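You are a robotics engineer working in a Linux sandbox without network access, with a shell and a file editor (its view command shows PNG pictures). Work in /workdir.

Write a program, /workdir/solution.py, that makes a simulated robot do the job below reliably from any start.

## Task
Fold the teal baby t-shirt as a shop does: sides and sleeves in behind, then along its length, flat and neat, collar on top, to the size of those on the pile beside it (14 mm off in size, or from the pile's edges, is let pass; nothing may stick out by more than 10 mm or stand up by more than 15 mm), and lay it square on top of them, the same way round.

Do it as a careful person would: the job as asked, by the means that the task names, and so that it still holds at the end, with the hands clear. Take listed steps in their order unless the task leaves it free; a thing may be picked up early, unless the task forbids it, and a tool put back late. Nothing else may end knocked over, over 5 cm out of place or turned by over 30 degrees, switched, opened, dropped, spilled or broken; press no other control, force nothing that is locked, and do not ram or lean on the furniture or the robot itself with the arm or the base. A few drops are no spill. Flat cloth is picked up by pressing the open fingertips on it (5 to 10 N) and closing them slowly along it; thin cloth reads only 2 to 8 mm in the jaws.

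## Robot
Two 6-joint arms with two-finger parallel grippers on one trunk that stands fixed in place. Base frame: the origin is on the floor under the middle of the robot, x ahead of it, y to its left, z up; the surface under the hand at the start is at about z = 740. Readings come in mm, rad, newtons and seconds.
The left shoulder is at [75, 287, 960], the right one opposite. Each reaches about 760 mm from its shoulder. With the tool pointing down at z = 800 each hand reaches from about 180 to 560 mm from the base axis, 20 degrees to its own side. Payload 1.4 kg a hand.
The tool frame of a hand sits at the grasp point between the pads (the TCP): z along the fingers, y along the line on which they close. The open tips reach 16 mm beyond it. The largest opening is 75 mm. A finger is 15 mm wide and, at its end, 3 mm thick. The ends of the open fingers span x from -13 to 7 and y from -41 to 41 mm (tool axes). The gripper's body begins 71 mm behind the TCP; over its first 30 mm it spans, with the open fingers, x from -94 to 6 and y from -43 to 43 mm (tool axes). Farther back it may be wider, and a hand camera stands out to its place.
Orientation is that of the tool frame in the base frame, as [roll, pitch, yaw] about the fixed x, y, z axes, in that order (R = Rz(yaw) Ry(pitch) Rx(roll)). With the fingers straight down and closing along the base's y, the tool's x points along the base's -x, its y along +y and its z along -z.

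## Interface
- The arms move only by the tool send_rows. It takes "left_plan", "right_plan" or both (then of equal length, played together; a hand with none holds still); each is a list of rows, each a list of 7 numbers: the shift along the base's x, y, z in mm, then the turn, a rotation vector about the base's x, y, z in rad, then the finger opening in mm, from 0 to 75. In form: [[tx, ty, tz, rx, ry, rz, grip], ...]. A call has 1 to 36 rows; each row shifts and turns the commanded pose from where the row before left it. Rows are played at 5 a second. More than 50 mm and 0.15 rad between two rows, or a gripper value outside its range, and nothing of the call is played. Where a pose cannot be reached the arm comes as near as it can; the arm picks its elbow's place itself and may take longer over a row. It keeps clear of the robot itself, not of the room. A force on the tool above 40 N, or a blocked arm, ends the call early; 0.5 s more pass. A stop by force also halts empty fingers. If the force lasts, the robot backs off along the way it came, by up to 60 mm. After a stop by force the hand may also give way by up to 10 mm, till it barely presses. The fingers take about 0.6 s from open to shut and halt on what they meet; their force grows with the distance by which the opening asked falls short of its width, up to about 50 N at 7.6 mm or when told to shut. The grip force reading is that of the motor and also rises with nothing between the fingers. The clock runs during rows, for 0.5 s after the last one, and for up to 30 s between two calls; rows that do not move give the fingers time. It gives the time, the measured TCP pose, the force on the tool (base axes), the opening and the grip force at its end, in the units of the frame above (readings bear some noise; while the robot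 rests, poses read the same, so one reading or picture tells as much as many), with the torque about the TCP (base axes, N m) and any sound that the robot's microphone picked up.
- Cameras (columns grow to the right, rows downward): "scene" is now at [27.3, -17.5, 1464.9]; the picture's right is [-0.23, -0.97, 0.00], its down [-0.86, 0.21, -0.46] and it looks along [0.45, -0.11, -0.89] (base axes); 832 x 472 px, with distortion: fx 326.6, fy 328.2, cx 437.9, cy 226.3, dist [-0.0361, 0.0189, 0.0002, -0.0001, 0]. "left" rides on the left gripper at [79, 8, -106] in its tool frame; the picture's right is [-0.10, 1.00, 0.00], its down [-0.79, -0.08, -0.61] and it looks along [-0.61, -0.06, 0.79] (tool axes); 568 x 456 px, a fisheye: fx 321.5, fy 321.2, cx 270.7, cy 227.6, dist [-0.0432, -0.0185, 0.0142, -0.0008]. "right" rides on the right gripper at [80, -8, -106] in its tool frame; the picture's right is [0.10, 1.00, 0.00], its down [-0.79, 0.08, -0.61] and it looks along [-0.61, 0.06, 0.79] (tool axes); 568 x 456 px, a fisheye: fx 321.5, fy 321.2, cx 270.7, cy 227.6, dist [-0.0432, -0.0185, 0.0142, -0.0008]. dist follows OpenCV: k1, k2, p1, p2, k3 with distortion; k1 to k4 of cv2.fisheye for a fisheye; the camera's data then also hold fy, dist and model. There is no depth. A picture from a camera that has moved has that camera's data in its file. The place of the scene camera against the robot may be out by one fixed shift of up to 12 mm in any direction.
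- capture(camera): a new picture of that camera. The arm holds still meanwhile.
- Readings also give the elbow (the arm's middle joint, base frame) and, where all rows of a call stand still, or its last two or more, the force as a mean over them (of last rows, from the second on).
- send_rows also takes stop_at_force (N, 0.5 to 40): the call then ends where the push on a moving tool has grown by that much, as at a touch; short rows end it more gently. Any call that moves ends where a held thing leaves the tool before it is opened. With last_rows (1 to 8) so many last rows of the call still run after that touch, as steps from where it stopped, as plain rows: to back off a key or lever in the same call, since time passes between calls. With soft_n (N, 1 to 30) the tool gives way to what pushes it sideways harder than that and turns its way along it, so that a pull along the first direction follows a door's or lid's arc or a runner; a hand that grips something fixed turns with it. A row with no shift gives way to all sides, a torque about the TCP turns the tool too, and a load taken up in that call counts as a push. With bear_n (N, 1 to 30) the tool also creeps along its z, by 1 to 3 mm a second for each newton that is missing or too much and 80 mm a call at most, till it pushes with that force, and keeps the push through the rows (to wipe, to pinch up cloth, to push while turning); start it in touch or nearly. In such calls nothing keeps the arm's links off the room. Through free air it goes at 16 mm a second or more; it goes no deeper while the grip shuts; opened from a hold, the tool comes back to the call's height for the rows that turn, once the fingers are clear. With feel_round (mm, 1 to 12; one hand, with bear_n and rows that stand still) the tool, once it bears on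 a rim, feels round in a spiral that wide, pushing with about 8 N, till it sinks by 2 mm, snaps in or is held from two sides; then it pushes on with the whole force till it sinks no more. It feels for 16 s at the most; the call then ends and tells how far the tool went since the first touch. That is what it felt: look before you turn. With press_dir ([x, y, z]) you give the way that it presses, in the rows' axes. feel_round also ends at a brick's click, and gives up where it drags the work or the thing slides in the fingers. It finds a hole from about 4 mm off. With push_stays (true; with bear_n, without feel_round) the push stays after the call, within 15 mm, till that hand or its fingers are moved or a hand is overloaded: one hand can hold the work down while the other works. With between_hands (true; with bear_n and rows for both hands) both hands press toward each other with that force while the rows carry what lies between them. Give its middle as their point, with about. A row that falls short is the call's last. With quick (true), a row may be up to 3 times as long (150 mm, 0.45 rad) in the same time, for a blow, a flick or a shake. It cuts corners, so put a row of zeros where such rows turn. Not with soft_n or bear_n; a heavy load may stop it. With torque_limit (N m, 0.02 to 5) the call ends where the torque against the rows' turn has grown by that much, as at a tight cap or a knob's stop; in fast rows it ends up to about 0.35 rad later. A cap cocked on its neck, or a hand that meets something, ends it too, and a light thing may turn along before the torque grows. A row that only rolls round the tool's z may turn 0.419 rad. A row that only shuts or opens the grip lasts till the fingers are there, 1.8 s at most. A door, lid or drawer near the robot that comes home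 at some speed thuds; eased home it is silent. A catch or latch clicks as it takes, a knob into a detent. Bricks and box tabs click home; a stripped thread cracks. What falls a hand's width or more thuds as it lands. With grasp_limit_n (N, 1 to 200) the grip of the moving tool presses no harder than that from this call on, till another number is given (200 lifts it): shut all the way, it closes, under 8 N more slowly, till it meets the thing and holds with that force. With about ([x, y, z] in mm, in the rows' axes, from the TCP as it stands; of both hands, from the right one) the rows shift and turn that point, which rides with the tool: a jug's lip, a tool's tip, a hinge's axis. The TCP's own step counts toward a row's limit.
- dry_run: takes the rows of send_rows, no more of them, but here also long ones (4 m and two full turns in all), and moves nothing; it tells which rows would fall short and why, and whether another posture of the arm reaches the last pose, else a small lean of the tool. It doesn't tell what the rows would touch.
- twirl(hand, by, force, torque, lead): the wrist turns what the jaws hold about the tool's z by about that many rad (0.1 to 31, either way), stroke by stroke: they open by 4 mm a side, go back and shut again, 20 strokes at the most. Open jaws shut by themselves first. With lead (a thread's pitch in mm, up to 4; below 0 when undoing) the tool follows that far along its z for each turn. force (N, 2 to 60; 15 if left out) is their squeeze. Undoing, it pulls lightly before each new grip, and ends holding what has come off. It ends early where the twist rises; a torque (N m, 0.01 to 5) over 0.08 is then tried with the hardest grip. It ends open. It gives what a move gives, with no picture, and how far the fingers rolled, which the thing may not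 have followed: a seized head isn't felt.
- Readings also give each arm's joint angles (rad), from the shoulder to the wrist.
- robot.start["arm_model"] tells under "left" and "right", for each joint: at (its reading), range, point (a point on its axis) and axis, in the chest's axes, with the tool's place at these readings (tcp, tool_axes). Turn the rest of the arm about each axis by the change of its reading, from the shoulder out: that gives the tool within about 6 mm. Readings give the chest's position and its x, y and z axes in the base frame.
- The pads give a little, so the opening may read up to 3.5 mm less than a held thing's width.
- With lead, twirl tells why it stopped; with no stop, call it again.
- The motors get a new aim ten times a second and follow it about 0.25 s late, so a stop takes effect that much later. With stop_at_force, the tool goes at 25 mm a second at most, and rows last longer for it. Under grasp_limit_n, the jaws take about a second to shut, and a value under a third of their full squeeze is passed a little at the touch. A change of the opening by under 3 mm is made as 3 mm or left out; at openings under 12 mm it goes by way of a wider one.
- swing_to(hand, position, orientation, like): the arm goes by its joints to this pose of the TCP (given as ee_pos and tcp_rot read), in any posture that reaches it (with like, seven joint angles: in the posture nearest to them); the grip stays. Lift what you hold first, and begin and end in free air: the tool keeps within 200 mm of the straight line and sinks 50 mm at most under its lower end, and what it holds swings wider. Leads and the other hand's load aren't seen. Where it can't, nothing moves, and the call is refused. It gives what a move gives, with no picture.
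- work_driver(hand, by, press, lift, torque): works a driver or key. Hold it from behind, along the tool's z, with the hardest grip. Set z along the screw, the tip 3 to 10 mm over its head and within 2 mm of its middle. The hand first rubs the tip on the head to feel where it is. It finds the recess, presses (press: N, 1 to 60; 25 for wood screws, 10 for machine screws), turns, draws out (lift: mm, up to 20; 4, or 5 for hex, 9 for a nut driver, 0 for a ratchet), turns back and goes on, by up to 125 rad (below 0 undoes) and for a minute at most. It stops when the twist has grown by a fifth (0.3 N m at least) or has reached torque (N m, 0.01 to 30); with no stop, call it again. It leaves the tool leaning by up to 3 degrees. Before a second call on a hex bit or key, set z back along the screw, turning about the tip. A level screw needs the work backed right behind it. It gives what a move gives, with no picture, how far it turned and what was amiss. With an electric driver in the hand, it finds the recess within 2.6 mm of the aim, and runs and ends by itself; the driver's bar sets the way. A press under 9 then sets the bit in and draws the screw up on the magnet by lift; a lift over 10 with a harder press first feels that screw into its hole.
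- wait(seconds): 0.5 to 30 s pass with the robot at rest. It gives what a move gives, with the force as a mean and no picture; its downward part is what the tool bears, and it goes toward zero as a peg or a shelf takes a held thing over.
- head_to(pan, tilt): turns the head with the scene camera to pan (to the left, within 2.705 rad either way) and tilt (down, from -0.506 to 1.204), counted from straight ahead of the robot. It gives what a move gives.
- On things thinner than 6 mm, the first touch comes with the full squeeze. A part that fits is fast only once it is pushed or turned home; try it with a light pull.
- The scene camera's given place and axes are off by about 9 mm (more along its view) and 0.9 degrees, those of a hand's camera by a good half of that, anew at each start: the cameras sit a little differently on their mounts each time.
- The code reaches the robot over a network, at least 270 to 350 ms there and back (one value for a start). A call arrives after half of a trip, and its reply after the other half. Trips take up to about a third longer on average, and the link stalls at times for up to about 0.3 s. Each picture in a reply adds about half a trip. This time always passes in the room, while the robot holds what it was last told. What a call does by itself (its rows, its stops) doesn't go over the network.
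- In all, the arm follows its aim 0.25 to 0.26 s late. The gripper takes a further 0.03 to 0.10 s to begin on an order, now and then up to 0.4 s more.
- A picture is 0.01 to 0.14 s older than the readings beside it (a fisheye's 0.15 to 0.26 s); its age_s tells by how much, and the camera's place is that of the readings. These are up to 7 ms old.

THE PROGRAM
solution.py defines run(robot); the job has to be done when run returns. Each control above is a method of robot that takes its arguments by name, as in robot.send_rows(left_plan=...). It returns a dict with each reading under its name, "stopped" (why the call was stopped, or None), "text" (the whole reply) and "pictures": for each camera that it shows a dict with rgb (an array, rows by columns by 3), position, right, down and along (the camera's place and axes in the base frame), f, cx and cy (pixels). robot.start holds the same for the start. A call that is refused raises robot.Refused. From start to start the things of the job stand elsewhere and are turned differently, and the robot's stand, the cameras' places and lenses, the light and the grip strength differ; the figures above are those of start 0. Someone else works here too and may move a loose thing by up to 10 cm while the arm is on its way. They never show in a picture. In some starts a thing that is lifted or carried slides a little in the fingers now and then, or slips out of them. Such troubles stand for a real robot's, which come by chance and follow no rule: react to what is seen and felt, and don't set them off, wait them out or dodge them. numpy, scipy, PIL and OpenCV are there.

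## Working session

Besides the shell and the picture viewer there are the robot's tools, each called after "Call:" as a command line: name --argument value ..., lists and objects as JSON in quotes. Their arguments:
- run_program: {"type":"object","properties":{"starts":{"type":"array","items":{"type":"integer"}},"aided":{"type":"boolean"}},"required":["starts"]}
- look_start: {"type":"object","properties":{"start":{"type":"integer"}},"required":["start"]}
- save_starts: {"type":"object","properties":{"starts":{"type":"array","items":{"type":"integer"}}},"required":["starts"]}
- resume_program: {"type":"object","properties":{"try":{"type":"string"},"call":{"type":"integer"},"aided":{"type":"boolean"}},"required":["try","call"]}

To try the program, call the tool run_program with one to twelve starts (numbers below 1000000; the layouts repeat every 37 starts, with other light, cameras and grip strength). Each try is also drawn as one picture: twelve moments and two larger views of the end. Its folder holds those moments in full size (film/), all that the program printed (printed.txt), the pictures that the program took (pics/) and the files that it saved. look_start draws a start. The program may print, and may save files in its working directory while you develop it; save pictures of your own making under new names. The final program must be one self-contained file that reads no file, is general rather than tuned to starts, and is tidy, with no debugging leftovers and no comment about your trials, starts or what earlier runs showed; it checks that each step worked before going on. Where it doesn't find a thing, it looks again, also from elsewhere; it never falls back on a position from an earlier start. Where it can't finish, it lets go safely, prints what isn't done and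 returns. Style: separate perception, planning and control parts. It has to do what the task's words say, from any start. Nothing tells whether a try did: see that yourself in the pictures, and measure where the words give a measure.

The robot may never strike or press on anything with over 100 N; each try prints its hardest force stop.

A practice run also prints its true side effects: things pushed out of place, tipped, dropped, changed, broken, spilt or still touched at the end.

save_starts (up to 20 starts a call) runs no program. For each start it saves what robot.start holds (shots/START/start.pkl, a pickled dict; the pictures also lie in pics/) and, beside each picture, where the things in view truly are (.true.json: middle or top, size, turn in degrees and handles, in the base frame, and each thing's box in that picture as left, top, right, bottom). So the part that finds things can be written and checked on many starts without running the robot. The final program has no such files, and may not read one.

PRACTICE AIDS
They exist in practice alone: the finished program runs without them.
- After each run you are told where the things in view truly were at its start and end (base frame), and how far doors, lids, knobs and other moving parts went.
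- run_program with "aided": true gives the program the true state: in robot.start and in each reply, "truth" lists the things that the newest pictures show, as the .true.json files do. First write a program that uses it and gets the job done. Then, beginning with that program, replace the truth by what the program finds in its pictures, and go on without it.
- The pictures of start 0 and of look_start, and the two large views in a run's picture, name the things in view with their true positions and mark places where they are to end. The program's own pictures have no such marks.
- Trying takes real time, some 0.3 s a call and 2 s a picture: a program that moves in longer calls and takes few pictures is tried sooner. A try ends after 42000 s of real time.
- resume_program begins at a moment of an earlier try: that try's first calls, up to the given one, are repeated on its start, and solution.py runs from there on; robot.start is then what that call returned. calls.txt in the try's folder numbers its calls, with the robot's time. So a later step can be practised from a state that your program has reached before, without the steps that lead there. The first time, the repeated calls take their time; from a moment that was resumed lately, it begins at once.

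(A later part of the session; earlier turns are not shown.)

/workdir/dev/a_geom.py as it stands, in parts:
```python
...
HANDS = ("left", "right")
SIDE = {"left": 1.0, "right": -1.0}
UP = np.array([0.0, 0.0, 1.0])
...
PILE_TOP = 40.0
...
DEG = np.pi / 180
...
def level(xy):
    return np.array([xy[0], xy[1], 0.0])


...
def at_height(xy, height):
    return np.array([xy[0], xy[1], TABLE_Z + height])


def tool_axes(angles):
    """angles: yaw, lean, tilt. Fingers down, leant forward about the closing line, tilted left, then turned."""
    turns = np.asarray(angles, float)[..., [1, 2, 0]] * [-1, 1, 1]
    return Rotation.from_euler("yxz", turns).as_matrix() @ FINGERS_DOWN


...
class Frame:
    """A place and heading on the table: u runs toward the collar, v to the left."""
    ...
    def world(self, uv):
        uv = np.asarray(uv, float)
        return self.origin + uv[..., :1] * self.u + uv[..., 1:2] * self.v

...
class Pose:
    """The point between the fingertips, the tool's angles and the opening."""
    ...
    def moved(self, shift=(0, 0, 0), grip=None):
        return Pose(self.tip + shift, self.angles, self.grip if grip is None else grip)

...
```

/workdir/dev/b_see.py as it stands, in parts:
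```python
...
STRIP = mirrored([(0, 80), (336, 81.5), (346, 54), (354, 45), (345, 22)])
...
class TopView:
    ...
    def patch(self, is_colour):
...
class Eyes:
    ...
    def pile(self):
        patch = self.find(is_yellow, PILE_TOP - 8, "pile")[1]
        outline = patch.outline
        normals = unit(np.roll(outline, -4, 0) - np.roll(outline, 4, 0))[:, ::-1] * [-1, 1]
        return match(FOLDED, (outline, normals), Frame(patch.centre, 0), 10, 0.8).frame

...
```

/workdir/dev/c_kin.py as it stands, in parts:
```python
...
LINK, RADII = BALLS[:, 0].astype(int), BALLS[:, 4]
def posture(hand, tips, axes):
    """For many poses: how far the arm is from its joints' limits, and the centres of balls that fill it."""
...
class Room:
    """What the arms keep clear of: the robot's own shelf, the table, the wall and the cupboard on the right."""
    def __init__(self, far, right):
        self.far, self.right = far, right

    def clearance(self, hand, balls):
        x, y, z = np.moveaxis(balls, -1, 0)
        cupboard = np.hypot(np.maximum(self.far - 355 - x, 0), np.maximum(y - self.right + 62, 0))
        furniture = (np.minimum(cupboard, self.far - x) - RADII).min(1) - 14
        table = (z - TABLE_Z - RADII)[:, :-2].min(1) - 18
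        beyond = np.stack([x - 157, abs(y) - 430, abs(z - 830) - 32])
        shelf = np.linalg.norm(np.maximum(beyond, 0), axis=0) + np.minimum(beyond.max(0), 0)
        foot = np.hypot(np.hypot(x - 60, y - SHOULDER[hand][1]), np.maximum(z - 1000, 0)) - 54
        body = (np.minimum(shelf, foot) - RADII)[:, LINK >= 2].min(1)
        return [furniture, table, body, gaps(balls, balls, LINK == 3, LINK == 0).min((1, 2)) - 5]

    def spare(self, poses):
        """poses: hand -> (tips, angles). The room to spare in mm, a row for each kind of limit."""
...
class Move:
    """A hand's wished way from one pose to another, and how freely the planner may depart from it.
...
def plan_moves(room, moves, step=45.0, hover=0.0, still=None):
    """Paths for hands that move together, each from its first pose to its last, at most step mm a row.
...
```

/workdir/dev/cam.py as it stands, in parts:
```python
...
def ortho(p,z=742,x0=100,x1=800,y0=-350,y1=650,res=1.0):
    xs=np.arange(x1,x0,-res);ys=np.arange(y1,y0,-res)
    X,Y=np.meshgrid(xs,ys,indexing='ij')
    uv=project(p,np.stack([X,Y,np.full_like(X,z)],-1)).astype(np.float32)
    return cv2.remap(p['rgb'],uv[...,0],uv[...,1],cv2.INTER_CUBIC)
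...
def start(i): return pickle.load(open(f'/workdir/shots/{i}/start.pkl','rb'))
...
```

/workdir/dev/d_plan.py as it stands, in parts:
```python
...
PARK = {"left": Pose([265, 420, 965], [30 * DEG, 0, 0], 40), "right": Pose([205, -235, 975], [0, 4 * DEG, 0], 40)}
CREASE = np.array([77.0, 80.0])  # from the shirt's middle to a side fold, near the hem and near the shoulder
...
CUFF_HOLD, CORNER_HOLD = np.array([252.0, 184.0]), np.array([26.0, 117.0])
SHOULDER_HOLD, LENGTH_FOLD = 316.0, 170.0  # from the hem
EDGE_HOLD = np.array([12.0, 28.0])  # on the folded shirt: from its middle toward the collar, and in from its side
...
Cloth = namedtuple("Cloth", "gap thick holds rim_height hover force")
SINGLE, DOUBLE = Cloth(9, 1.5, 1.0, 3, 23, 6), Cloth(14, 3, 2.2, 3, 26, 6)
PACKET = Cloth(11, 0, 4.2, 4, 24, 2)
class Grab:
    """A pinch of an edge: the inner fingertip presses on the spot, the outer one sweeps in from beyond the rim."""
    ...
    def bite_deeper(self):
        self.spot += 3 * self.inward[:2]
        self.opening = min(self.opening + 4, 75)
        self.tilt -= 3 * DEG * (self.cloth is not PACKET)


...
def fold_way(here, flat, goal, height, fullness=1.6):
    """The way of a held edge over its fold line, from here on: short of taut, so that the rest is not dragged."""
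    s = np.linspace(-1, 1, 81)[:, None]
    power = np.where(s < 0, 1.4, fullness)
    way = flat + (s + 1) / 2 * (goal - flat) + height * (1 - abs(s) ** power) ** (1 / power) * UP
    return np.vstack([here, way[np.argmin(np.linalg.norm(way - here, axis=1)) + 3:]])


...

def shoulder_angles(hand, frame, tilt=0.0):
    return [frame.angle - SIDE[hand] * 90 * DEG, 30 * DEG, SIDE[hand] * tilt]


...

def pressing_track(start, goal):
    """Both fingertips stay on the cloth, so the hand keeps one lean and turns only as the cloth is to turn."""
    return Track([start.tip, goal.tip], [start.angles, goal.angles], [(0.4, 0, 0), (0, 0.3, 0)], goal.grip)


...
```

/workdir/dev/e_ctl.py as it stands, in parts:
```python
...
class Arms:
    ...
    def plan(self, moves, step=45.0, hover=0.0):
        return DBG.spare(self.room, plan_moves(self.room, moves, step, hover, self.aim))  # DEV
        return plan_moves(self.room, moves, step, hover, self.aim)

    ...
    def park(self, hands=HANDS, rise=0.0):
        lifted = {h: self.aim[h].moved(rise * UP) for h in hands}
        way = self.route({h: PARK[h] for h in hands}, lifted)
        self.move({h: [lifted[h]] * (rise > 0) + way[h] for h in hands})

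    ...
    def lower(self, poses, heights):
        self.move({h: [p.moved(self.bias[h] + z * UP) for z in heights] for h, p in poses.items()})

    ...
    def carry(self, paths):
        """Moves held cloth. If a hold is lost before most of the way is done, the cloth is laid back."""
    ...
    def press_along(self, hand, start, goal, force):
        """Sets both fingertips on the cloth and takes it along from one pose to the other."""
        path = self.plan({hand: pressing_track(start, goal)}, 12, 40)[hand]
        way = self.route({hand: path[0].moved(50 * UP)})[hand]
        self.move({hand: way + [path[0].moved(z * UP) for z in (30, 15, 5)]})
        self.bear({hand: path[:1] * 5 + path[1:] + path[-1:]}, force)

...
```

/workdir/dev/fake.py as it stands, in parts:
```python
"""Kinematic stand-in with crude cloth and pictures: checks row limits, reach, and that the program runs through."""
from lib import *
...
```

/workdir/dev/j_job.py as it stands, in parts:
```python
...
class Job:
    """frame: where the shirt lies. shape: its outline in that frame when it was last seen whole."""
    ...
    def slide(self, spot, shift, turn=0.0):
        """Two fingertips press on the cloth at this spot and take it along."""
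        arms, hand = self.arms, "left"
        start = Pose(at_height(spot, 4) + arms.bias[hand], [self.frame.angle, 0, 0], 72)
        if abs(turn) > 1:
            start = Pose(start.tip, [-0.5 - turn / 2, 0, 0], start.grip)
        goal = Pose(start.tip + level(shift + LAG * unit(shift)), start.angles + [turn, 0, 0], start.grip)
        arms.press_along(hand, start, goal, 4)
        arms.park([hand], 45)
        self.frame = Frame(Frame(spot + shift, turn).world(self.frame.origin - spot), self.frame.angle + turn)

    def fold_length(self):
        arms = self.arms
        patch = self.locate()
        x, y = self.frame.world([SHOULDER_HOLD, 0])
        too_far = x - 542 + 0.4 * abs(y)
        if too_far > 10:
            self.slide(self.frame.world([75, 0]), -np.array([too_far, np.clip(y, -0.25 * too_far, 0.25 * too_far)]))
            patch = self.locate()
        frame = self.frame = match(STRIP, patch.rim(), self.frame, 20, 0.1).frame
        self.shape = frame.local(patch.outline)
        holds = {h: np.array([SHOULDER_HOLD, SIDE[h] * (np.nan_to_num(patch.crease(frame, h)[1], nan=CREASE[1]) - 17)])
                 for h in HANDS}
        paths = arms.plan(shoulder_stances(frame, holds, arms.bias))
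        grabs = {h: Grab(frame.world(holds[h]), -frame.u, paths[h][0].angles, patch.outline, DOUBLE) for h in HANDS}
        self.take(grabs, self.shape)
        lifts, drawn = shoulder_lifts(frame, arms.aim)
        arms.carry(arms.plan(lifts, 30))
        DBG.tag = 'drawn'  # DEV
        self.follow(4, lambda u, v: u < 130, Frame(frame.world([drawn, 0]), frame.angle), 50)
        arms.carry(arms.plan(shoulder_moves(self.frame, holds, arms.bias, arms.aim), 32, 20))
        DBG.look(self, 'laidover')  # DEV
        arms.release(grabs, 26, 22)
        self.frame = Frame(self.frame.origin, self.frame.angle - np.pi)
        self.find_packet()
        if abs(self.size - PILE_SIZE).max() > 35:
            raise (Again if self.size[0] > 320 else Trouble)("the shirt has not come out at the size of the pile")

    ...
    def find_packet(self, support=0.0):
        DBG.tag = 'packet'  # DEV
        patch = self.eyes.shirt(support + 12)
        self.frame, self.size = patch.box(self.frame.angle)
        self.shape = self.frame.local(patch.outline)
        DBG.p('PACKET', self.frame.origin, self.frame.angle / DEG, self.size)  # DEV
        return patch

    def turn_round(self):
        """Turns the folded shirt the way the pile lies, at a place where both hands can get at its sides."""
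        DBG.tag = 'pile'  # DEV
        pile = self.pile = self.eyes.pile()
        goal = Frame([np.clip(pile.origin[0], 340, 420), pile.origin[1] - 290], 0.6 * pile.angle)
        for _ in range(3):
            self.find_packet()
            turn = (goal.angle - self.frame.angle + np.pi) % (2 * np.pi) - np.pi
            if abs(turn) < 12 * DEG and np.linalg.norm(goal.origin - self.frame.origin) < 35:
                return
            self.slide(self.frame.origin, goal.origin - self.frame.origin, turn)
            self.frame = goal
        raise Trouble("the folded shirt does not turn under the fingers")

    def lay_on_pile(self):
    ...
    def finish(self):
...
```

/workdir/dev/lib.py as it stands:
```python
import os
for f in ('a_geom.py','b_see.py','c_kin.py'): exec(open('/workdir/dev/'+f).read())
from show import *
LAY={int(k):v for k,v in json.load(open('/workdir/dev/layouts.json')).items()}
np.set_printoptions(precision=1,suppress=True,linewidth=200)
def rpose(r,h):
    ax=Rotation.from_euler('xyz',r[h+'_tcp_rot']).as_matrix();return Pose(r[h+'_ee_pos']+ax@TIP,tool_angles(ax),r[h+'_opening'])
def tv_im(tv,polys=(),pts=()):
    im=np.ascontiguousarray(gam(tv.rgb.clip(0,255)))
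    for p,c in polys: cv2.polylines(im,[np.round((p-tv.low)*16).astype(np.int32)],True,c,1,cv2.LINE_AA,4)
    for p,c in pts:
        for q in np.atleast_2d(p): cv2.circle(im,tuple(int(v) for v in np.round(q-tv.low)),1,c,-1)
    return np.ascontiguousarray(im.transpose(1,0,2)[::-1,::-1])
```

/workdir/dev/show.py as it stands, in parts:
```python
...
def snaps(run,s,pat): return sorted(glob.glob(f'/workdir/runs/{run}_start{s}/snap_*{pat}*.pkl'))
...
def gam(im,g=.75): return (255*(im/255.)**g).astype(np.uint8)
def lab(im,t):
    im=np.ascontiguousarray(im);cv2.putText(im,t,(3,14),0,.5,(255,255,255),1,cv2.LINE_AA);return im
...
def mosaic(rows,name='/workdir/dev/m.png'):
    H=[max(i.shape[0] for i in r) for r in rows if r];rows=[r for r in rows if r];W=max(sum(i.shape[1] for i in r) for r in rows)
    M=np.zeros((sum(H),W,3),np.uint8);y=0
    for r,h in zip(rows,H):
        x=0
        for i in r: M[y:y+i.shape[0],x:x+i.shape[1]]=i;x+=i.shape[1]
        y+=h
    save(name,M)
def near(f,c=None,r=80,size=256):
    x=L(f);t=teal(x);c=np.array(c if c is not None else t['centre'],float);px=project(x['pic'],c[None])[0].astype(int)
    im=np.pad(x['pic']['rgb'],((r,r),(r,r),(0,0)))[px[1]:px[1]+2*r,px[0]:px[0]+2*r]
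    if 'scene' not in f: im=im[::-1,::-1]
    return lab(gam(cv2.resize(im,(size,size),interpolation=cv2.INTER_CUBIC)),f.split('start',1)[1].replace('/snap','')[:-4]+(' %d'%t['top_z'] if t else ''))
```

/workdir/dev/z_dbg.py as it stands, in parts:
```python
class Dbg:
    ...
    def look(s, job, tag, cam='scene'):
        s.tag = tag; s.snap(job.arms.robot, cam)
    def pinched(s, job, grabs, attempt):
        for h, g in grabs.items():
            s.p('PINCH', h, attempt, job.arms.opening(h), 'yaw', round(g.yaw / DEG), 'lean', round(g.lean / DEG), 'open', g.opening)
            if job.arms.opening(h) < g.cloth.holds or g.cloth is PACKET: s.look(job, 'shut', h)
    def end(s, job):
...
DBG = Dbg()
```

View /workdir/dev/m.png

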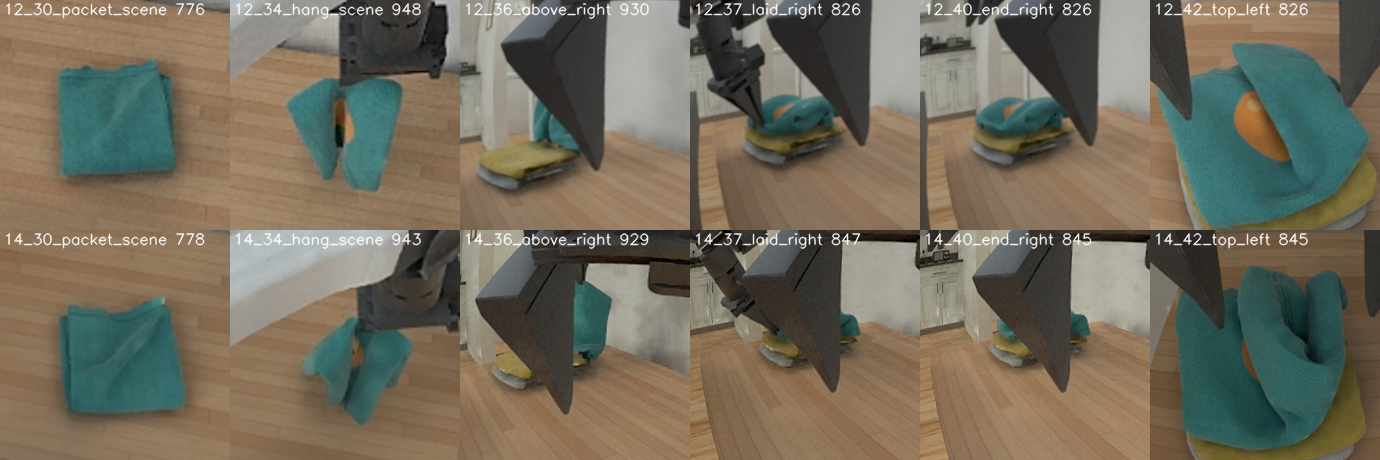

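```bash
cd /workdir/dev; cat > t4.py <<'E'
from lib import *
room=Room(900,-600)
out=[]
for i,l in sorted(LAY.items()):
    P=Frame(l['pile'],l['pang'])
    def need(uv,z,leans,tilts,dy):
        best=-999
        A=np.array([[P.angle+np.pi/2+y*DEG,le*DEG,t*DEG] for le in leans for t in tilts for y in dy])
        tips=np.tile(at_height(P.world(uv),z),(len(A),1))
        sl,b=posture('right',tips,tool_axes(A))
        return sl.max(),(A[sl.argmax()]-[P.angle+np.pi/2,0,0])/DEG
    a=[need([89,-60],200,[le],range(-40,41,10),(-20,-10,0,10,20))[0] for le in (30,45,60,75,90)]
    b=[need([-64,-60],50,[le],range(-60,41,10),(-20,-10,0,10,20))[0] for le in (30,45,60)]
    out.append((a[3],i,np.round(l['pile']),round(l['pang']/DEG),np.round(a),np.round(b),round(l['pivot'][0]+337-P.world([89,0])[0])))
for o in sorted(out,key=lambda o:o[0]): print(*o[1:])
E
python3 t4.py | sed -E 's/\. /  /g; s/\.\]/]/g; s/ +/ /g'
```

```text
5 [511 472] 12 [-226 -200 -170 -147 -143] [-52 -44 -38] 180
24 [457 469] 6 [-182 -156 -125 -99 -89] [-36 -18 -12] 232
30 [549 410] -5 [-173 -145 -116 -89 -76] [-40 -18 -10] 140
6 [418 396] 32 [-147 -120 -97 -88 -95] [59 64 70] 185
16 [492 455] -19 [-163 -121 -89 -62 -47] [-104 -63 -37] 152
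9 [413 352] 28 [-103 -76 -50 -39 -45] [101 106 111] 136
26 [371 417] 14 [-110 -82 -52 -26 -19] [54 67 72] 221
36 [430 385] 4 [-98 -71 -39 -12 -1] [48 68 73] 159
23 [439 404] -10 [-100 -65 -34 -7 9] [-10 25 43] 251
20 [435 351] 12 [-89 -62 -30 -7 -3] [ 89 98 103] 256
7 [384 423] -2 [-97 -65 -33 -7 9] [ 9 40 54] 205
14 [468 322] 11 [-85 -58 -26 -6 -4] [ 98 106 109] 173
10 [335 402] 15 [-81 -54 -23 4 12] [80 94 98] 257
17 [362 353] 24 [-70 -42 -12 5 4] [124 129 129] 235
8 [362 410] 3 [-82 -52 -21 6 21] [40 67 76] 227
12 [349 367] 22 [-71 -44 -12 8 9] [116 122 122] 246
25 [399 333] 20 [-68 -40 -9 9 8] [126 131 130] 245
32 [378 338] 22 [-64 -35 -5 13 12] [129 136 133] 217
19 [332 422] 0 [-75 -43 -11 16 32] [25 58 73] 257
15 [485 287] 7 [-65 -38 -5 17 19] [116 124 123] 155
18 [336 426] -7 [-75 -35 -3 24 40] [-3 36 59] 254
29 [434 357] -6 [-64 -33 -1 26 42] [49 79 91] 155
0 [490 307] -7 [-58 -30 2 29 43] [ 73 98 105] 150
13 [383 371] 2 [-58 -29 2 29 44] [ 71 96 103] 206
2 [388 292] 22 [-33 -6 24 40 37] [153 159 153] 157
34 [402 294] 15 [-31 -3 29 49 50] [148 151 148] 190
31 [426 323] -4 [-35 -6 26 53 69] [ 89 116 120] 163
4 [350 312] 16 [-18 10 43 66 70] [151 159 153] 242
1 [379 389] -26 [-58 -4 38 67 83] [-32 17 49] 219
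3 [378 339] -4 [-22 9 42 70 86] [ 86 118 126] 211
21 [354 328] 6 [-15 13 46 74 85] [129 139 143] 235
28 [345 346] -2 [-14 18 50 78 95] [ 92 124 133] 194
11 [304 364] -14 [ -7 41 76 105 120] [ 31 79 110] 238
33 [376 248] 6 [ 33 62 94 123 119] [178 184 178] 263
22 [381 300] -20 [ 18 64 99 128 120] [ 65 111 136] 163
27 [291 287] 4 [ 52 82 115 144 117] [163 181 177] 248
35 [311 286] -24 [ 56 111 155 173 99] [ 89 138 161] 236
```

```bash
cd /workdir/runs/020_start0; grep -nE "^ t|PACKET|PINCH|TRUE packet" log.txt | cut -c1-110 | sed -n 34,62p; sed -n 48,66p calls.txt | tr '\n' ';'
```

```text
71: t98.1 w1758 n7 |l tip [256 30 863] err [ 0.2 -1.2 0.4] r[-0 0 -0] F [ 0 -0 -2] op 2.9 |r tip [252 -85 865]
74: t102.4 w1942 n14 |l tip [511 28 770] err [ 0.4 -0.3 4.8] r[-0 -0 -0] F [-6 1 1] op 2.9 |r tip [509 -94 769
76: t109.7 w2088 n27 |l tip [266 419 967] err [ 0.7 -0.8 2.4] r[-0 -0 -0] F [-5 -3 -3] op 40.3 |r tip [ 204 -2
77:   TRUE packet [[446, -33, 751], 775, [531, -38, 742]] pile [490, 307, -7]
78:PACKET [448.1 -36.2] -1.7 [172.8 170.2]
80:   TRUE packet [[446, -33, 751], 775, [531, -38, 742]] pile [490, 307, -7]
81:PACKET [448.1 -36.2] -1.6 [172.7 170.4]
83: t116.3 w2143 n18 |l tip [453 -40 755] err [-0.2 -0.1 2.3] r[ 0 -0 -0] F [ 5 -3 -0] op 56.3 
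84: t121.5 w2392 n23 bear |l tip [460 104 746] err [ -6.9 -15.9 -2.1] r[-4 2 1] F [ 4 -4 8] op 56.1 
88: t123.6 w2501 n4 bear |l tip [462 111 746] err [ -7.6 -13  6.5] r[-3 2 1] F [-6 -0 7] op 56.1 
92: t125.7 w2597 n4 bear |l tip [462 111 746] err [ -8.2 -11.6  6.1] r[-3 2 0] F [-1 -2 6] op 56.1 
93: t129.0 w2638 n13 |l tip [264 420 961] err [-0.8 -0.5 -4.1] r[-0 0 0] F [ 0 -0 -3] op 39.8 
95:   TRUE packet [[454, 114, 750], 773, [538, 101, 742]] pile [490, 307, -7]
96:PACKET [456.6 111.6] -9.5 [176.9 171. ]
99: t134.2 w2652 n15 |l tip [449 30 780] err [-0.8 -2.3 -1.4] r[-0 0 -0] F [0 0 2] op 39.8 
101: t136.3 w2669 n4 |l tip [446 32 753] err [-1.5 -2.2 -1.3] r[-0 0 -0] F [-3 1 3] op 39.8 
102: t138.9 w2742 n21 stop |l tip [451 32 750] err [ 3.3 -2.6 24.2] r[-0 -1 0] F [ 2 -2 3] op 39.8 touch
104: t140.6 w2805 n5 |l tip [435 38 751] err [-1.4 1.1 0.3] r[ 0 1 -0] F [-0 1 4] op 39.8 
105: t143.8 w2937 n13 bear |l tip [443 47 748] err [ 3.8 -5.2 -2.1] r[-1 -1 -0] F [-2 -2 10] op 6.2 
106:PINCH left 0 6.2 yaw -9 lean 29 open 39.0
107: t148.8 w3125 n19 |l tip [482 390 794] err [-2.8 1.8 -2.2] r[ 1 -0 -2] F [ 3 2 -2] op 3.5 
110: t151.8 w3247 n9 |l tip [476 390 794] err [-3.1 0.9 -2.1] r[ 1 -0 -1] F [-4 -6 2] op 3.5 
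114: t154.4 w3337 n21 |l tip [477 392 801] err [ 212.3 -28 -164.4] r[-62 -44 -18] F [-2 -1 -0] op 36.1 
116: t155.8 w3383 n4 |l tip [477 392 808] err [-0.5 -0.2 1.1] r[0 0 0] F [ 6 5 -3] op 40.0 |r tip [ 203 -235 9
117: t157.2 w3431 n4 |l tip [477 391 843] err [-0.8 -1.5 -8.1] r[ 1 -0 1] F [ 2 3 -2] op 40.0 
120: t161.9 w3467 n16 |l tip [267 421 967] err [1.7 0.8 2 ] r[-0 -0 -0] F [1 1 0] op 40.0 |r tip [ 203 -234 97
121:   TRUE packet [[473, 321, 792], 811, [551, 307, 794]] pile [489, 309, -9]
122:PACKET [478.2 317.2] -4.0 [175.8 191.1]
124: t165.2 w3492 n10 |l tip [415 287 804] err [1.7 1.1 5.2] r[-0 -0 0] F [-0 -0 2] op 50.2 
48 98.5 s capture;49 102.4 s send_rows;50 102.8 s capture;51 109.7 s send_rows;52 110.0 s capture;53 110.7 s capture;54 111.4 s capture;55 116.3 s send_rows;56 121.5 s send_rows;57 121.8 s capture;58 123.6 s send_rows;59 124.0 s capture;60 125.7 s send_rows;61 129.0 s send_rows;62 129.3 s capture;63 130.0 s capture;64 134.2 s send_rows;65 134.7 s capture;66 136.3 s send_rows;
```

```bash
cd /workdir/dev; cat > x_res.py <<'E'


def run(robot):
    job = Job(robot); job.arms.aim = {h: PARK[h].moved() for h in HANDS}
    job.eyes.shift = np.array([-12.6, 6.1, 2.8]); job.arms.room = Room(729, -305); job.shape = STRIP; job.frame = Frame((448, -36), -.03 - np.pi)
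    try:
        job.turn_round(); job.lay_on_pile()
        job.frame = job.pile; job.find_packet(PILE_TOP); DBG.end(job)
        job.arms.park()
        arms = job.arms
        p = Pose(at_height(job.frame.origin, PILE_TOP + 6) + arms.bias['left'], [job.frame.angle, 0, 0], 72)
        arms.press_along('left', p, p.moved([0, -30, 0]), 2); arms.park(['left'], 45)
        job.find_packet(PILE_TOP)
    except Exception as e:
        import traceback
        DBG.p(traceback.format_exc()); print('failed', repr(e))
E
./mk.sh a_geom.py b_see.py c_kin.py d_plan.py e_ctl.py z_dbg.py j_job.py x_res.py
```

```text
built
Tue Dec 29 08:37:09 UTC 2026
```

Call:
resume_program --try "020_start0" --call 51 --aided true

```text
start 0: the program ran to its end; ended at 181 s after 34 calls; force stops 0; side effects: none; picture: runs/022_start0/film.png
truly, at the start (base frame, mm): teal baby t-shirt middle [453.0, -36.0, 742.0], its own corners (two of the hem, then the upper outer ends) [[268.0, -168.0, 742.0], [273.0, 101.0, 745.0], [544.0, 171.0, 743.0], [537.0, -247.0, 743.0]], the middle of its top edge [613.0, -39.0, 742.0], 100% lying open; larder left door middle [398.0, -525.0, 998.0], turned to 0.0 degrees (shut 0.0, open 98.0); folded yellow baby t-shirt middle [490.0, 307.0, 770.0], turned -97.0 degrees; folded white baby t-shirt middle [487.0, 304.0, 750.0], turned -100.0 degrees
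truly, at the end (base frame, mm): teal baby t-shirt middle [490.0, 285.0, 788.0], its own corners (two of the hem, then the upper outer ends) [[412.0, 341.0, 785.0], [397.0, 255.0, 787.0], [475.0, 315.0, 785.0], [465.0, 263.0, 790.0]], the middle of its top edge [408.0, 294.0, 782.0], 29% lying open; folded yellow baby t-shirt middle [490.0, 307.0, 770.0], turned -97.0 degrees; folded white baby t-shirt middle [487.0, 304.0, 750.0], turned -100.0 degrees; larder left door middle [398.0, -525.0, 998.0], turned to 0.0 degrees (shut 0.0, open 98.0)
truly, parts that move: larder left door turns from 0 (shut) to 98 (open) degrees: 0 at the start, 0 to 0 on the way, 0 at the end
```

```bash
cd /workdir/runs/022_start0; cut -c1-190 log.txt; cd ../../dev; cat > t3.py <<'E'
from lib import *
import sys
fs=snaps(sys.argv[1],int(sys.argv[2]),'')
ims=[near(f,r=75 if 'scene' in f else 170,size=256) for f in fs]
mosaic([ims[i:i+5] for i in range(0,len(ims),5)])
E
python3 t3.py 022 0
```

```text
   TRUE pile [[446, -33, 751], 775, [531, -38, 742]] pile [490, 307, -7]
   TRUE packet [[446, -33, 751], 775, [531, -38, 742]] pile [490, 307, -7]
PACKET [448.2 -36.2] -181.8 [172.8 170.1]
 t118.8 w242 n28 |l tip [449 -37 755] err [ 0.7 -0.4 5.3] r[ 0 -0 0] F [ 1 -1 2] op 72.4 
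 t126.3 w341 n34 bear |l tip [424 16 746] err [ 6.6 -7.3 0.8] r[-2 -1 -0] F [ 4 -2 8] op 72.2 
 t129.7 w357 n14 |l tip [266 421 966] err [0.6 0.9 1.1] r[0 0 0] F [-3 -4 -3] op 39.8 
   TRUE packet [[430, 19, 750], 772, [347, 40, 742]] pile [490, 307, -7]
PACKET [416.9  20.9] -15.3 [180.2 169. ]
   TRUE packet [[430, 19, 750], 772, [347, 40, 742]] pile [490, 307, -7]
PACKET [416.8  21.1] -15.1 [180.1 169. ]
 t134.8 w368 n14 |l tip [442 94 784] err [0.5 0 1.3] r[ 0 -0 -0] F [-3 1 3] op 53.9 |r tip [403 -58 785] err [-1.6 -2.8 2.2] r[-0 0 0] F [ 1 -0 2] op 53.2 
   align left [18.2 -8.5] turn -2.4 share 86 scale 96 z 1.0
   align right [18.4  0.5] turn 3.8 share 91 scale 96 z 1.0
 t137.4 w375 n4 |l tip [442 94 770] err [0.2 0.1 1.6] r[ 0 -0 -0] F [-0 0 1] op 53.9 |r tip [404 -58 770] err [-0.9 -2.2 2.4] r[-0 0 0] F [-1 -1 3] op 53.2 
 t141.3 w380 n21 stop |l tip [442 93 758] err [ 0.5 -0.8 19.2] r[-1 0 0] F [4 2 2] op 53.7 touch
 t144.6 w384 n21 stop |r tip [403 -57 758] err [-1.7 -1.8 19.9] r[0 1 1] F [ 0 -2 1] op 53.2 touch
   align left [18.4 -8.8] turn -2.4 share 79 scale 96 z 0.2
   align right [18.4  0.5] turn 3.7 share 91 scale 96 z 0.9
 t148.5 w413 n16 bear |l tip [442 74 743] err [-0.3 -3.7 3 ] r[-2 0 -1] F [-0 2 5] op 6.6 |r tip [414 -38 744] err [2.7 3 3.3] r[ 1 -1 0] F [-4 -2 7] op 6.6 
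PINCH left 0 6.6 yaw 4 lean 0 open 54.0
PINCH right 0 6.6 yaw -26 lean 0 open 53.0
   TRUE scooped [[432, 18, 750], 775, [349, 40, 742]] pile [490, 307, -7]
 t152.2 w464 n8 |l tip [467 186 833] err [-0.2 0.5 -1.9] r[ 1 -0 -0] F [-6 -2 1] op 6.2 |r tip [445 81 836] err [0.5 0.1 0.1] r[-0 -1 0] F [-6 -3 2] op 6.2 
   TRUE air [[459, 133, 812], 850, [381, 149, 792]] pile [490, 307, -7]
 t155.6 w517 n9 |l tip [505 363 790] err [ 1.2 0.1 -1 ] r[ 1 -0 -0] F [-6 -6 3] op 6.2 |r tip [492 254 798] err [2.7 3.2 5.5] r[ 0 -1 -1] F [5 4 1] op 5.9 
   TRUE laid [[502, 299, 792], 822, [421, 304, 782]] pile [490, 307, -7]
LAID [10.7 -2.6] 2.1 [169. 162.]
 t158.3 w565 n7 |l tip [493 367 792] err [-0.8 0.4 0.4] r[ 1 -0 -0] F [-6 -6 2] op 6.2 |r tip [482 257 798] err [2.5 2.7 6.1] r[-0 -1 -0] F [1 1 4] op 5.9 
   TRUE laid [[491, 302, 792], 820, [411, 306, 782]] pile [490, 307, -7]
LAID [ 0.1 -0.9] 2.1 [170.  161.8]
 t164.2 w639 n22 |l tip [265 419 963] err [ 0.4 -1.4 -1.6] r[-0 0 -1] F [4 1 0] op 40.0 |r tip [ 207 -235 975] err [ 2.2 -0.5 -0.2] r[-0 -0 -0] F [ 0 -0 0] op 39.6 
   TRUE packet [[491, 298, 792], 815, [410, 304, 782]] pile [490, 307, -7]
PACKET [482.7 302.5] -6.4 [170.  171.6]
 t168.2 w650 n12 |r tip [ 318 -108 831] err [-0.6 -0.1 1 ] r[ 0 -0 -0] F [ 2 1 -0] op 74.8 
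 t171.7 w661 n12 |l tip [265 419 963] err [ 0.3 -1.4 -1.6] r[-0 0 -1] F [2 1 0] op 40.0 |r tip [ 207 -234 973] err [ 2.3 0.8 -1.7] r[-0 -1 0] F [ 1 2 -2] op 39.6 
 t174.7 w679 n12 |l tip [483 302 796] err [ 0.5 -0.8 1.6] r[-0 0 -0] F [ 0 -1 2] op 72.2 
 t177.3 w748 n10 bear |l tip [482 279 788] err [-0.6 6 -1.3] r[ 1 0 -1] F [-4 2 4] op 72.2 
 t180.0 w775 n10 |l tip [265 422 967] err [0.2 2.1 1.5] r[ 0 0 -0] F [ 1 2 -1] op 39.8 
   TRUE packet [[490, 285, 788], 809, [408, 294, 782]] pile [490, 307, -7]
PACKET [478.6 287.5] -5.6 [177.3 172.6]
```

View /workdir/dev/m.png

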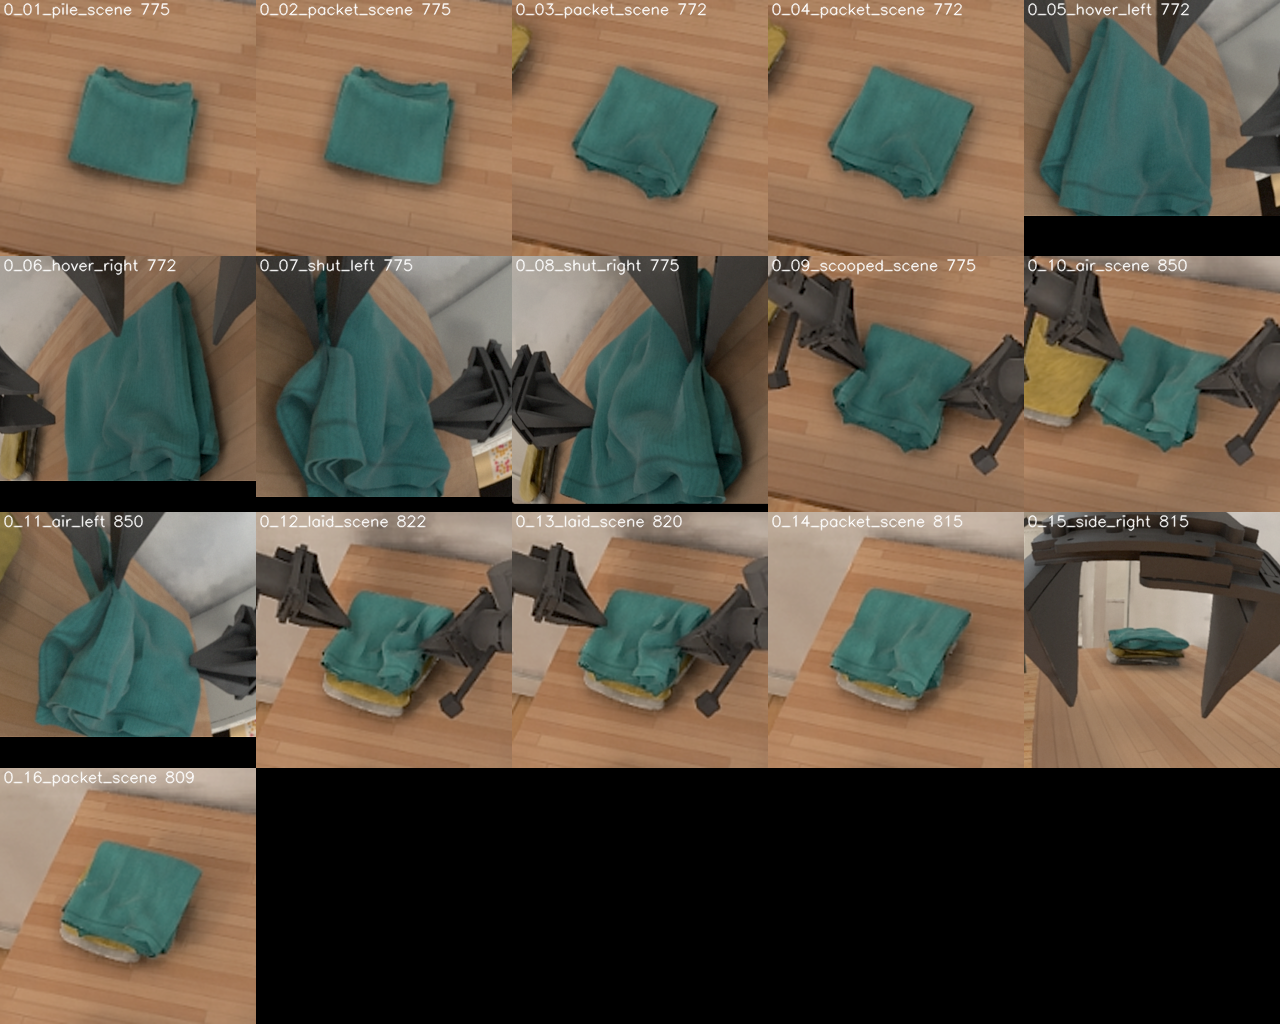

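```bash
cd /workdir/dev; cat > t4.py <<'E'
from lib import *
ims=[]
for i,l in sorted(LAY.items(),key=lambda kv:-kv[1]['hem'][0]):
    F=Frame(l['hem'],l['ang']);far=l['pivot'][0]+337
    print(i,'hem',np.round(l['hem']),'ang',round(l['ang']/DEG),'far',round(far),'hem-far',round(l['hem'][0]-far),'sh',F.world([316,0]).round(),'right',round(l['pivot'][1]+75),'pile',np.round(l['pile']),round(l['pang']/DEG))
for i in sorted(LAY,key=lambda i:-LAY[i]['hem'][0])[:3]+[0]:
    p=start(i)['pictures']['scene'];im=np.ascontiguousarray(gam(ortho(p,740,100,500,-250,250,1.6)))
    for x in range(150,500,50): cv2.putText(im,'-%d'%x,(0,int((500-x)/1.6)+3),0,.35,(255,255,255))
    ims.append(lab(im,'      %d'%i))
mosaic([ims])
E
python3 t4.py | sed -E 's/\. /  /g; s/\.\]/]/g; s/ +/ /g'
```

```text
5 hem [351 112] ang -3 far 778 hem-far -427 sh [666 94] right -149 pile [511 472] 12
23 hem [351 62] ang -5 far 778 hem-far -427 sh [666 37] right -199 pile [439 404] -10
30 hem [340 52] ang -4 far 778 hem-far -438 sh [655 29] right -199 pile [549 410] -5
25 hem [328 -8] ang -1 far 728 hem-far -400 sh [644 -11] right -249 pile [399 333] 20
20 hem [314 28] ang 0 far 778 hem-far -464 sh [630 30] right -199 pile [435 351] 12
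24 hem [306 116] ang -5 far 778 hem-far -472 sh [621 91] right -149 pile [457 469] 6
12 hem [284 32] ang 4 far 678 hem-far -394 sh [599 56] right -199 pile [349 367] 22
16 hem [283 74] ang 3 far 728 hem-far -445 sh [598 92] right -149 pile [492 455] -19
13 hem [280 8] ang -6 far 678 hem-far -398 sh [595 -24] right -249 pile [383 371] 2
14 hem [279 -80] ang 7 far 728 hem-far -449 sh [593 -41] right -299 pile [468 322] 11
33 hem [ 275 -102] ang 1 far 728 hem-far -453 sh [591 -97] right -349 pile [376 248] 6
15 hem [274 -50] ang -4 far 728 hem-far -454 sh [589 -70] right -299 pile [485 287] 7
34 hem [273 -78] ang 5 far 678 hem-far -405 sh [588 -52] right -299 pile [402 294] 15
36 hem [272 48] ang 0 far 678 hem-far -406 sh [588 47] right -199 pile [430 385] 4
0 hem [270 -34] ang -1 far 728 hem-far -458 sh [586 -39] right -299 pile [490 307] -7
26 hem [262 36] ang 2 far 678 hem-far -416 sh [578 47] right -199 pile [371 417] 14
7 hem [255 42] ang 3 far 678 hem-far -423 sh [570 60] right -199 pile [384 423] -2
21 hem [254 -67] ang 5 far 678 hem-far -424 sh [569 -42] right -299 pile [354 328] 6
19 hem [253 46] ang 3 far 678 hem-far -425 sh [569 63] right -199 pile [332 422] 0
18 hem [242 24] ang 7 far 678 hem-far -436 sh [556 62] right -199 pile [336 426] -7
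6 hem [242 43] ang -1 far 678 hem-far -436 sh [557 39] right -199 pile [418 396] 32
17 hem [238 15] ang -6 far 678 hem-far -440 sh [553 -19] right -249 pile [362 353] 24
10 hem [236 56] ang -2 far 678 hem-far -442 sh [551 44] right -199 pile [335 402] 15
3 hem [234 14] ang -2 far 678 hem-far -444 sh [550 1] right -249 pile [378 339] -4
29 hem [234 -4] ang -1 far 678 hem-far -444 sh [550 -10] right -249 pile [434 357] -6
8 hem [228 50] ang 0 far 678 hem-far -450 sh [544 53] right -199 pile [362 410] 3
28 hem [221 2] ang -1 far 628 hem-far -407 sh [537 -3] right -249 pile [345 346] -2
4 hem [214 -29] ang 7 far 678 hem-far -464 sh [528 8] right -249 pile [350 312] 16
31 hem [214 -70] ang 6 far 678 hem-far -464 sh [528 -37] right -299 pile [426 323] -4
32 hem [207 -6] ang 3 far 678 hem-far -471 sh [522 12] right -249 pile [378 338] 22
22 hem [198 -82] ang 4 far 628 hem-far -430 sh [514 -62] right -299 pile [381 300] -20
1 hem [194 34] ang 1 far 678 hem-far -484 sh [510 39] right -199 pile [379 389] -26
11 hem [182 -14] ang -3 far 628 hem-far -446 sh [497 -29] right -249 pile [304 364] -14
27 hem [180 -70] ang 5 far 628 hem-far -448 sh [495 -41] right -299 pile [291 287] 4
9 hem [180 -12] ang 5 far 628 hem-far -448 sh [495 15] right -249 pile [413 352] 28
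2 hem [180 -58] ang 2 far 628 hem-far -448 sh [495 -46] right -299 pile [388 292] 22
35 hem [178 -40] ang -2 far 628 hem-far -450 sh [494 -49] right -299 pile [311 286] -24
```

View /workdir/dev/m.png

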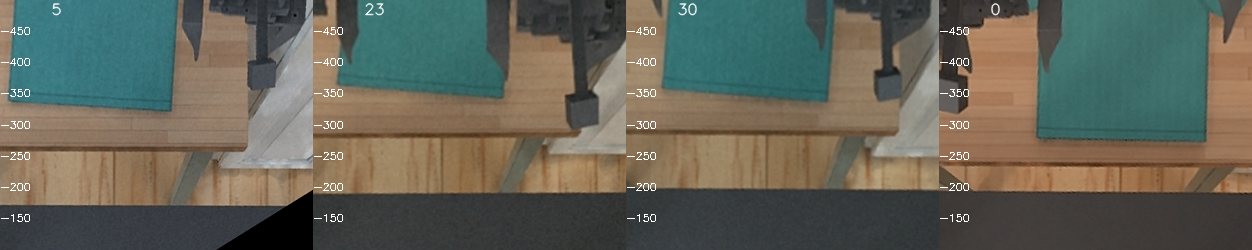

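```bash
cd /workdir/dev; cat > t4.py <<'E'
from lib import *
room=Room(900,-600)
def sp(x,al,le,t,z=0,y=62):
    return room.spare({h:(np.array([[x,SIDE[h]*y,740+z]]),np.array([[-SIDE[h]*(90-al),le,-SIDE[h]*t]])*DEG) for h in HANDS})[:,0]
for t in (20,30,40):
  for al in (0,30,45,60,75):
    row=[]
    for le in (0,10,20,30):
        xs=[x for x in range(380,680,5) if min(sp(x,al,le,t)[0],sp(x,al,le,t,45)[0])>5]
        x=max(xs) if xs else 380
        row.append('%d(%d,%d)'%(x,sp(x,al,le,t)[10:].min(),sp(x,al,le,t)[2]))
    print('tilt',t,'alpha',al,*row)
print('end')
for t in (15,30):
  for al in (0,20,45,60):
    row=[]
    for le in (0,15,30):
        xs=[x for x in range(160,400,5) if min(sp(x,-al,le,-t,22)[[0,3,4]].min(),sp(x,-al,le,-t,50)[[0,3,4]].min())>5]
        x=min(xs) if xs else 400
        row.append('%d(%d)'%(x,sp(x,-al,le,-t,22)[10:].min()))
    print('tilt',t,'alpha',al,*row)
E
python3 t4.py
```

```text
tilt 20 alpha 0 400(-87,27) 425(-65,28) 450(-11,26) 470(29,22)
tilt 20 alpha 30 420(-56,27) 460(-28,28) 500(7,26) 540(44,22)
tilt 20 alpha 45 435(-38,27) 480(-8,28) 525(23,26) 570(54,22)
tilt 20 alpha 60 460(-6,27) 505(17,28) 555(42,26) 600(65,22)
tilt 20 alpha 75 480(29,27) 530(46,28) 580(62,26) 625(76,22)
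tilt 30 alpha 0 380(-93,16) 380(-64,17) 405(-11,16) 430(29,12)
tilt 30 alpha 30 395(-46,16) 435(-9,17) 470(27,16) 510(65,12)
tilt 30 alpha 45 420(-14,16) 465(19,17) 505(52,16) 550(84,12)
tilt 30 alpha 60 450(23,16) 500(50,17) 545(77,16) 595(102,12)
tilt 30 alpha 75 485(63,16) 535(83,17) 580(101,16) 630(108,12)
tilt 40 alpha 0 380(-83,4) 380(-53,5) 380(-11,3) 380(29,0)
tilt 40 alpha 30 380(-29,4) 405(8,5) 445(47,3) 480(86,0)
tilt 40 alpha 45 405(9,4) 445(45,5) 490(80,3) 535(113,0)
tilt 40 alpha 60 445(52,4) 490(82,5) 535(111,3) 585(112,0)
tilt 40 alpha 75 485(95,4) 535(110,5) 585(110,3) 630(110,0)
end
tilt 15 alpha 0 245(-58) 250(-75) 250(29)
tilt 15 alpha 20 270(-73) 265(-43) 255(31)
tilt 15 alpha 45 285(-70) 265(-6) 245(39)
tilt 15 alpha 60 285(-50) 260(11) 235(46)
tilt 30 alpha 0 265(-59) 275(-78) 280(29)
tilt 30 alpha 20 285(-56) 285(-6) 280(53)
tilt 30 alpha 45 295(-14) 285(35) 265(84)
tilt 30 alpha 60 295(23) 275(64) 400(102)
```

```bash
cd /workdir/dev; python3 - <<'E'
import re
def sub(f,a,b):
    s=open(f).read(); assert s.count(a)==1,(f,a,s.count(a)); open(f,'w').write(s.replace(a,b))
s=open('d_plan.py').read()
i=s.index('def shoulder_angles'); j=s.index('def pressing_track')
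s=s[:i]+'''def shoulder_angles(hand, frame, slant, lean, tilt):
    """slant: of the closing line from the shirt's length, outward; tilt: the outer finger lower. In degrees."""
    return np.array([frame.angle / DEG - SIDE[hand] * (90 - slant), lean, -SIDE[hand] * tilt]) * DEG


def shoulder_stances(frame, holds, bias):
    """How the hands stand to scoop up the corners at the shoulders."""
    poses = {h: Pose(at_height(frame.world(uv), 0) + bias[h], shoulder_angles(h, frame, 60, 18, 32), 0)
             for h, uv in holds.items()}
    return {h: Move(p, p.moved(45 * UP), (0.08, 0.12, 0), (0.08, 0.12, 0.05), sweep=18 * SIDE[h]) for h, p in poses.items()}


def shoulder_lifts(frame, held, drawn):
    """The shoulders go up, which draws the hem this far away from the robot."""
    moves = {}
    for hand, pose in held.items():
        top = pose.tip + level((drawn - 55) * frame.u + 2 * SIDE[hand] * frame.v) + 124 * UP
        moves[hand] = Move(pose, Pose(top, shoulder_angles(hand, frame, 30, 42, 8), 0), free_goal=(0.2, 0.2, 0.3),
                           way=[pose.tip, pose.tip + 25 * UP, top])
    return moves


def shoulder_moves(frame, holds, bias, held):
    """The shoulders go over to the hem, low enough for the sleeves to hang straight, and a little farther apart."""
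    moves = {}
    for hand, (u, v) in holds.items():
        flat = at_height(frame.world([u, v]), 0) + bias[hand]
        goal = at_height(frame.world([2 * LENGTH_FOLD - u, v + 2 * SIDE[hand]]), 22) + bias[hand]
        moves[hand] = Move(held[hand], Pose(goal, shoulder_angles(hand, frame, -48, 25, -24), 0), free_goal=(0.12, 0.15, 0.2),
                           way=fold_way(held[hand].tip, flat, goal, 0.9 * (u - LENGTH_FOLD), 1.4))
    return moves


'''+s[j:]
s=s.replace('SHOULDER_HOLD, LENGTH_FOLD = 316.0, 170.0','SHOULDER_HOLD, LENGTH_FOLD = 312.0, 170.0')
s=s.replace('SINGLE, DOUBLE = Cloth(9, 1.5, 1.0, 3, 23, 6), Cloth(14, 3, 2.2, 3, 26, 6)','SINGLE, DOUBLE = Cloth(9, 1.5, 1.0, 3, 23, 6), Cloth(11, 0, 2.2, 3, 24, 2)')
s=s.replace('self.tilt -= 3 * DEG * (self.cloth is not PACKET)','self.tilt -= 3 * DEG * (self.cloth is SINGLE)')
open('d_plan.py','w').write(s)
sub('j_job.py','''        too_far = x - 542 + 0.4 * abs(y)
        if too_far > 10:
            self.slide(self.frame.world([75, 0]), -np.array([too_far, np.clip(y, -0.25 * too_far, 0.25 * too_far)]))
''','''        too_far = x - 545 + 0.4 * abs(y)
        if too_far > 10:
            overhang = arms.room.near - self.frame.origin[0] + too_far
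            self.slide(self.frame.world([max(75, overhang + 40), 0]),
                       -np.array([too_far, np.clip(y, -0.25 * too_far, 0.25 * too_far)]))
''')
sub('j_job.py',"nan=CREASE[1]) - 17)","nan=CREASE[1]) - 22)")
sub('j_job.py',"grabs = {h: Grab(frame.world(holds[h]), -frame.u, paths[h][0].angles, patch.outline, DOUBLE) for h in HANDS}",
"grabs = {h: Grab(frame.world(holds[h]), -SIDE[h] * frame.v, paths[h][0].angles, patch.outline, DOUBLE) for h in HANDS}")
sub('j_job.py','''        lifts, drawn = shoulder_lifts(frame, arms.aim)
        arms.carry(arms.plan(lifts, 30))
''','''        drawn = max(max(arms.room.near + 15, 255) - frame.origin[0], 15)
        arms.carry(arms.plan(shoulder_lifts(frame, arms.aim, drawn), 30))
        DBG.look(self, 'lifted', 'left'); DBG.look(self, 'lifted', 'right')  # DEV
''')
sub('j_job.py',"goal = Frame([np.clip(pile.origin[0], 340, 420), pile.origin[1] - 290], 0.6 * pile.angle)",
"goal = Frame([np.clip(pile.origin[0], max(340, self.arms.room.near + 135), 420), pile.origin[1] - 290], 0.6 * pile.angle)")
sub('j_job.py',"start.angles + [turn, 0, 0], start.grip)","start.angles + [1.055 * turn, 0, 0], start.grip)")
sub('c_kin.py',"self.far, self.right = far, right","self.near, self.far, self.right = far - 500, far, right")
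sub('c_kin.py',"body = (np.minimum(shelf, foot) - RADII)[:, LINK >= 2].min(1)","shelf[:, -2:] -= 12\n        body = (np.minimum(shelf, foot) - RADII)[:, LINK >= 2].min(1)")
sub('z_dbg.py',"or g.cloth is PACKET:","or g.cloth is not SINGLE:")
E
cat > x_res.py <<'E'


def run(robot):
    job = Job(robot); job.arms.aim = {h: PARK[h].moved() for h in HANDS}
    job.eyes.shift = np.array([-12.6, 6.1, 2.8]); job.arms.room = Room(729, -305); job.shape = STRIP; job.frame = Frame((265, -33), -.04)
    try:
        job.fold_length(); job.turn_round(); job.lay_on_pile()
        job.frame = job.pile; job.find_packet(PILE_TOP); job.finish()
    except Exception as e:
        import traceback
        DBG.p(traceback.format_exc()); print('failed', repr(e))
E
./mk.sh a_geom.py b_see.py c_kin.py d_plan.py e_ctl.py z_dbg.py j_job.py x_res.py
cat > t4.py <<'E'
from lib import *
exec(open('d_plan.py').read())
room=Room(729,-305);bias={h:UP*1 for h in HANDS}
def sp(paths):
    a=room.spare({h:(np.array([q.tip for q in p]),np.array([q.angles for q in p])) for h,p in paths.items()});return a.min(1).round(),len(paths['left']),[[(p[i].angles/DEG).round() for i in (0,len(p)//2,-1)] for p in paths.values()]
F=Frame((222,-22),-.04);holds={h:np.array([312,SIDE[h]*59.]) for h in HANDS}
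p=plan_moves(room,shoulder_stances(F,holds,bias));print(*sp(p))
p=plan_moves(room,shoulder_lifts(F,{h:p[h][0] for h in HANDS},33),30);print(*sp(p))
F=Frame((255,-22),-.04)
p=plan_moves(room,shoulder_moves(F,holds,bias,{h:p[h][-1] for h in HANDS}),32,20);print(*sp(p))
E
python3 t4.py | sed -E 's/array//g; s/\. /  /g; s/\.\]/]/g; s/ +/ /g'
```

```text
built
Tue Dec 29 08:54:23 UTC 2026
[ 8 36 14 270 205 20 33 15 265 197 148 151 78] 3 [[([-31., 22., -32]), ([-31., 21., -32]), ([-31., 21., -32])], [([28., 18., 32]), ([28., 18., 32]), ([28., 18., 32])]]
[ 13 38 14 265 225 24 33 15 252 215 127 128 52] 8 [[([-31., 22., -32]), ([-49., 33., -18]), ([-62., 42., -8])], [([28., 18., 32]), ([45., 32., 18]), ([58., 42., 8])]]
[ 57 121 44 32 189 51 90 44 24 165 87 87 29] 14 [[([-62., 42., -8]), ([-105., 33., 9]), ([-140., 25., 24])], [([58., 42., 8]), ([100., 33., -9]), ([136., 25., -24])]]
```

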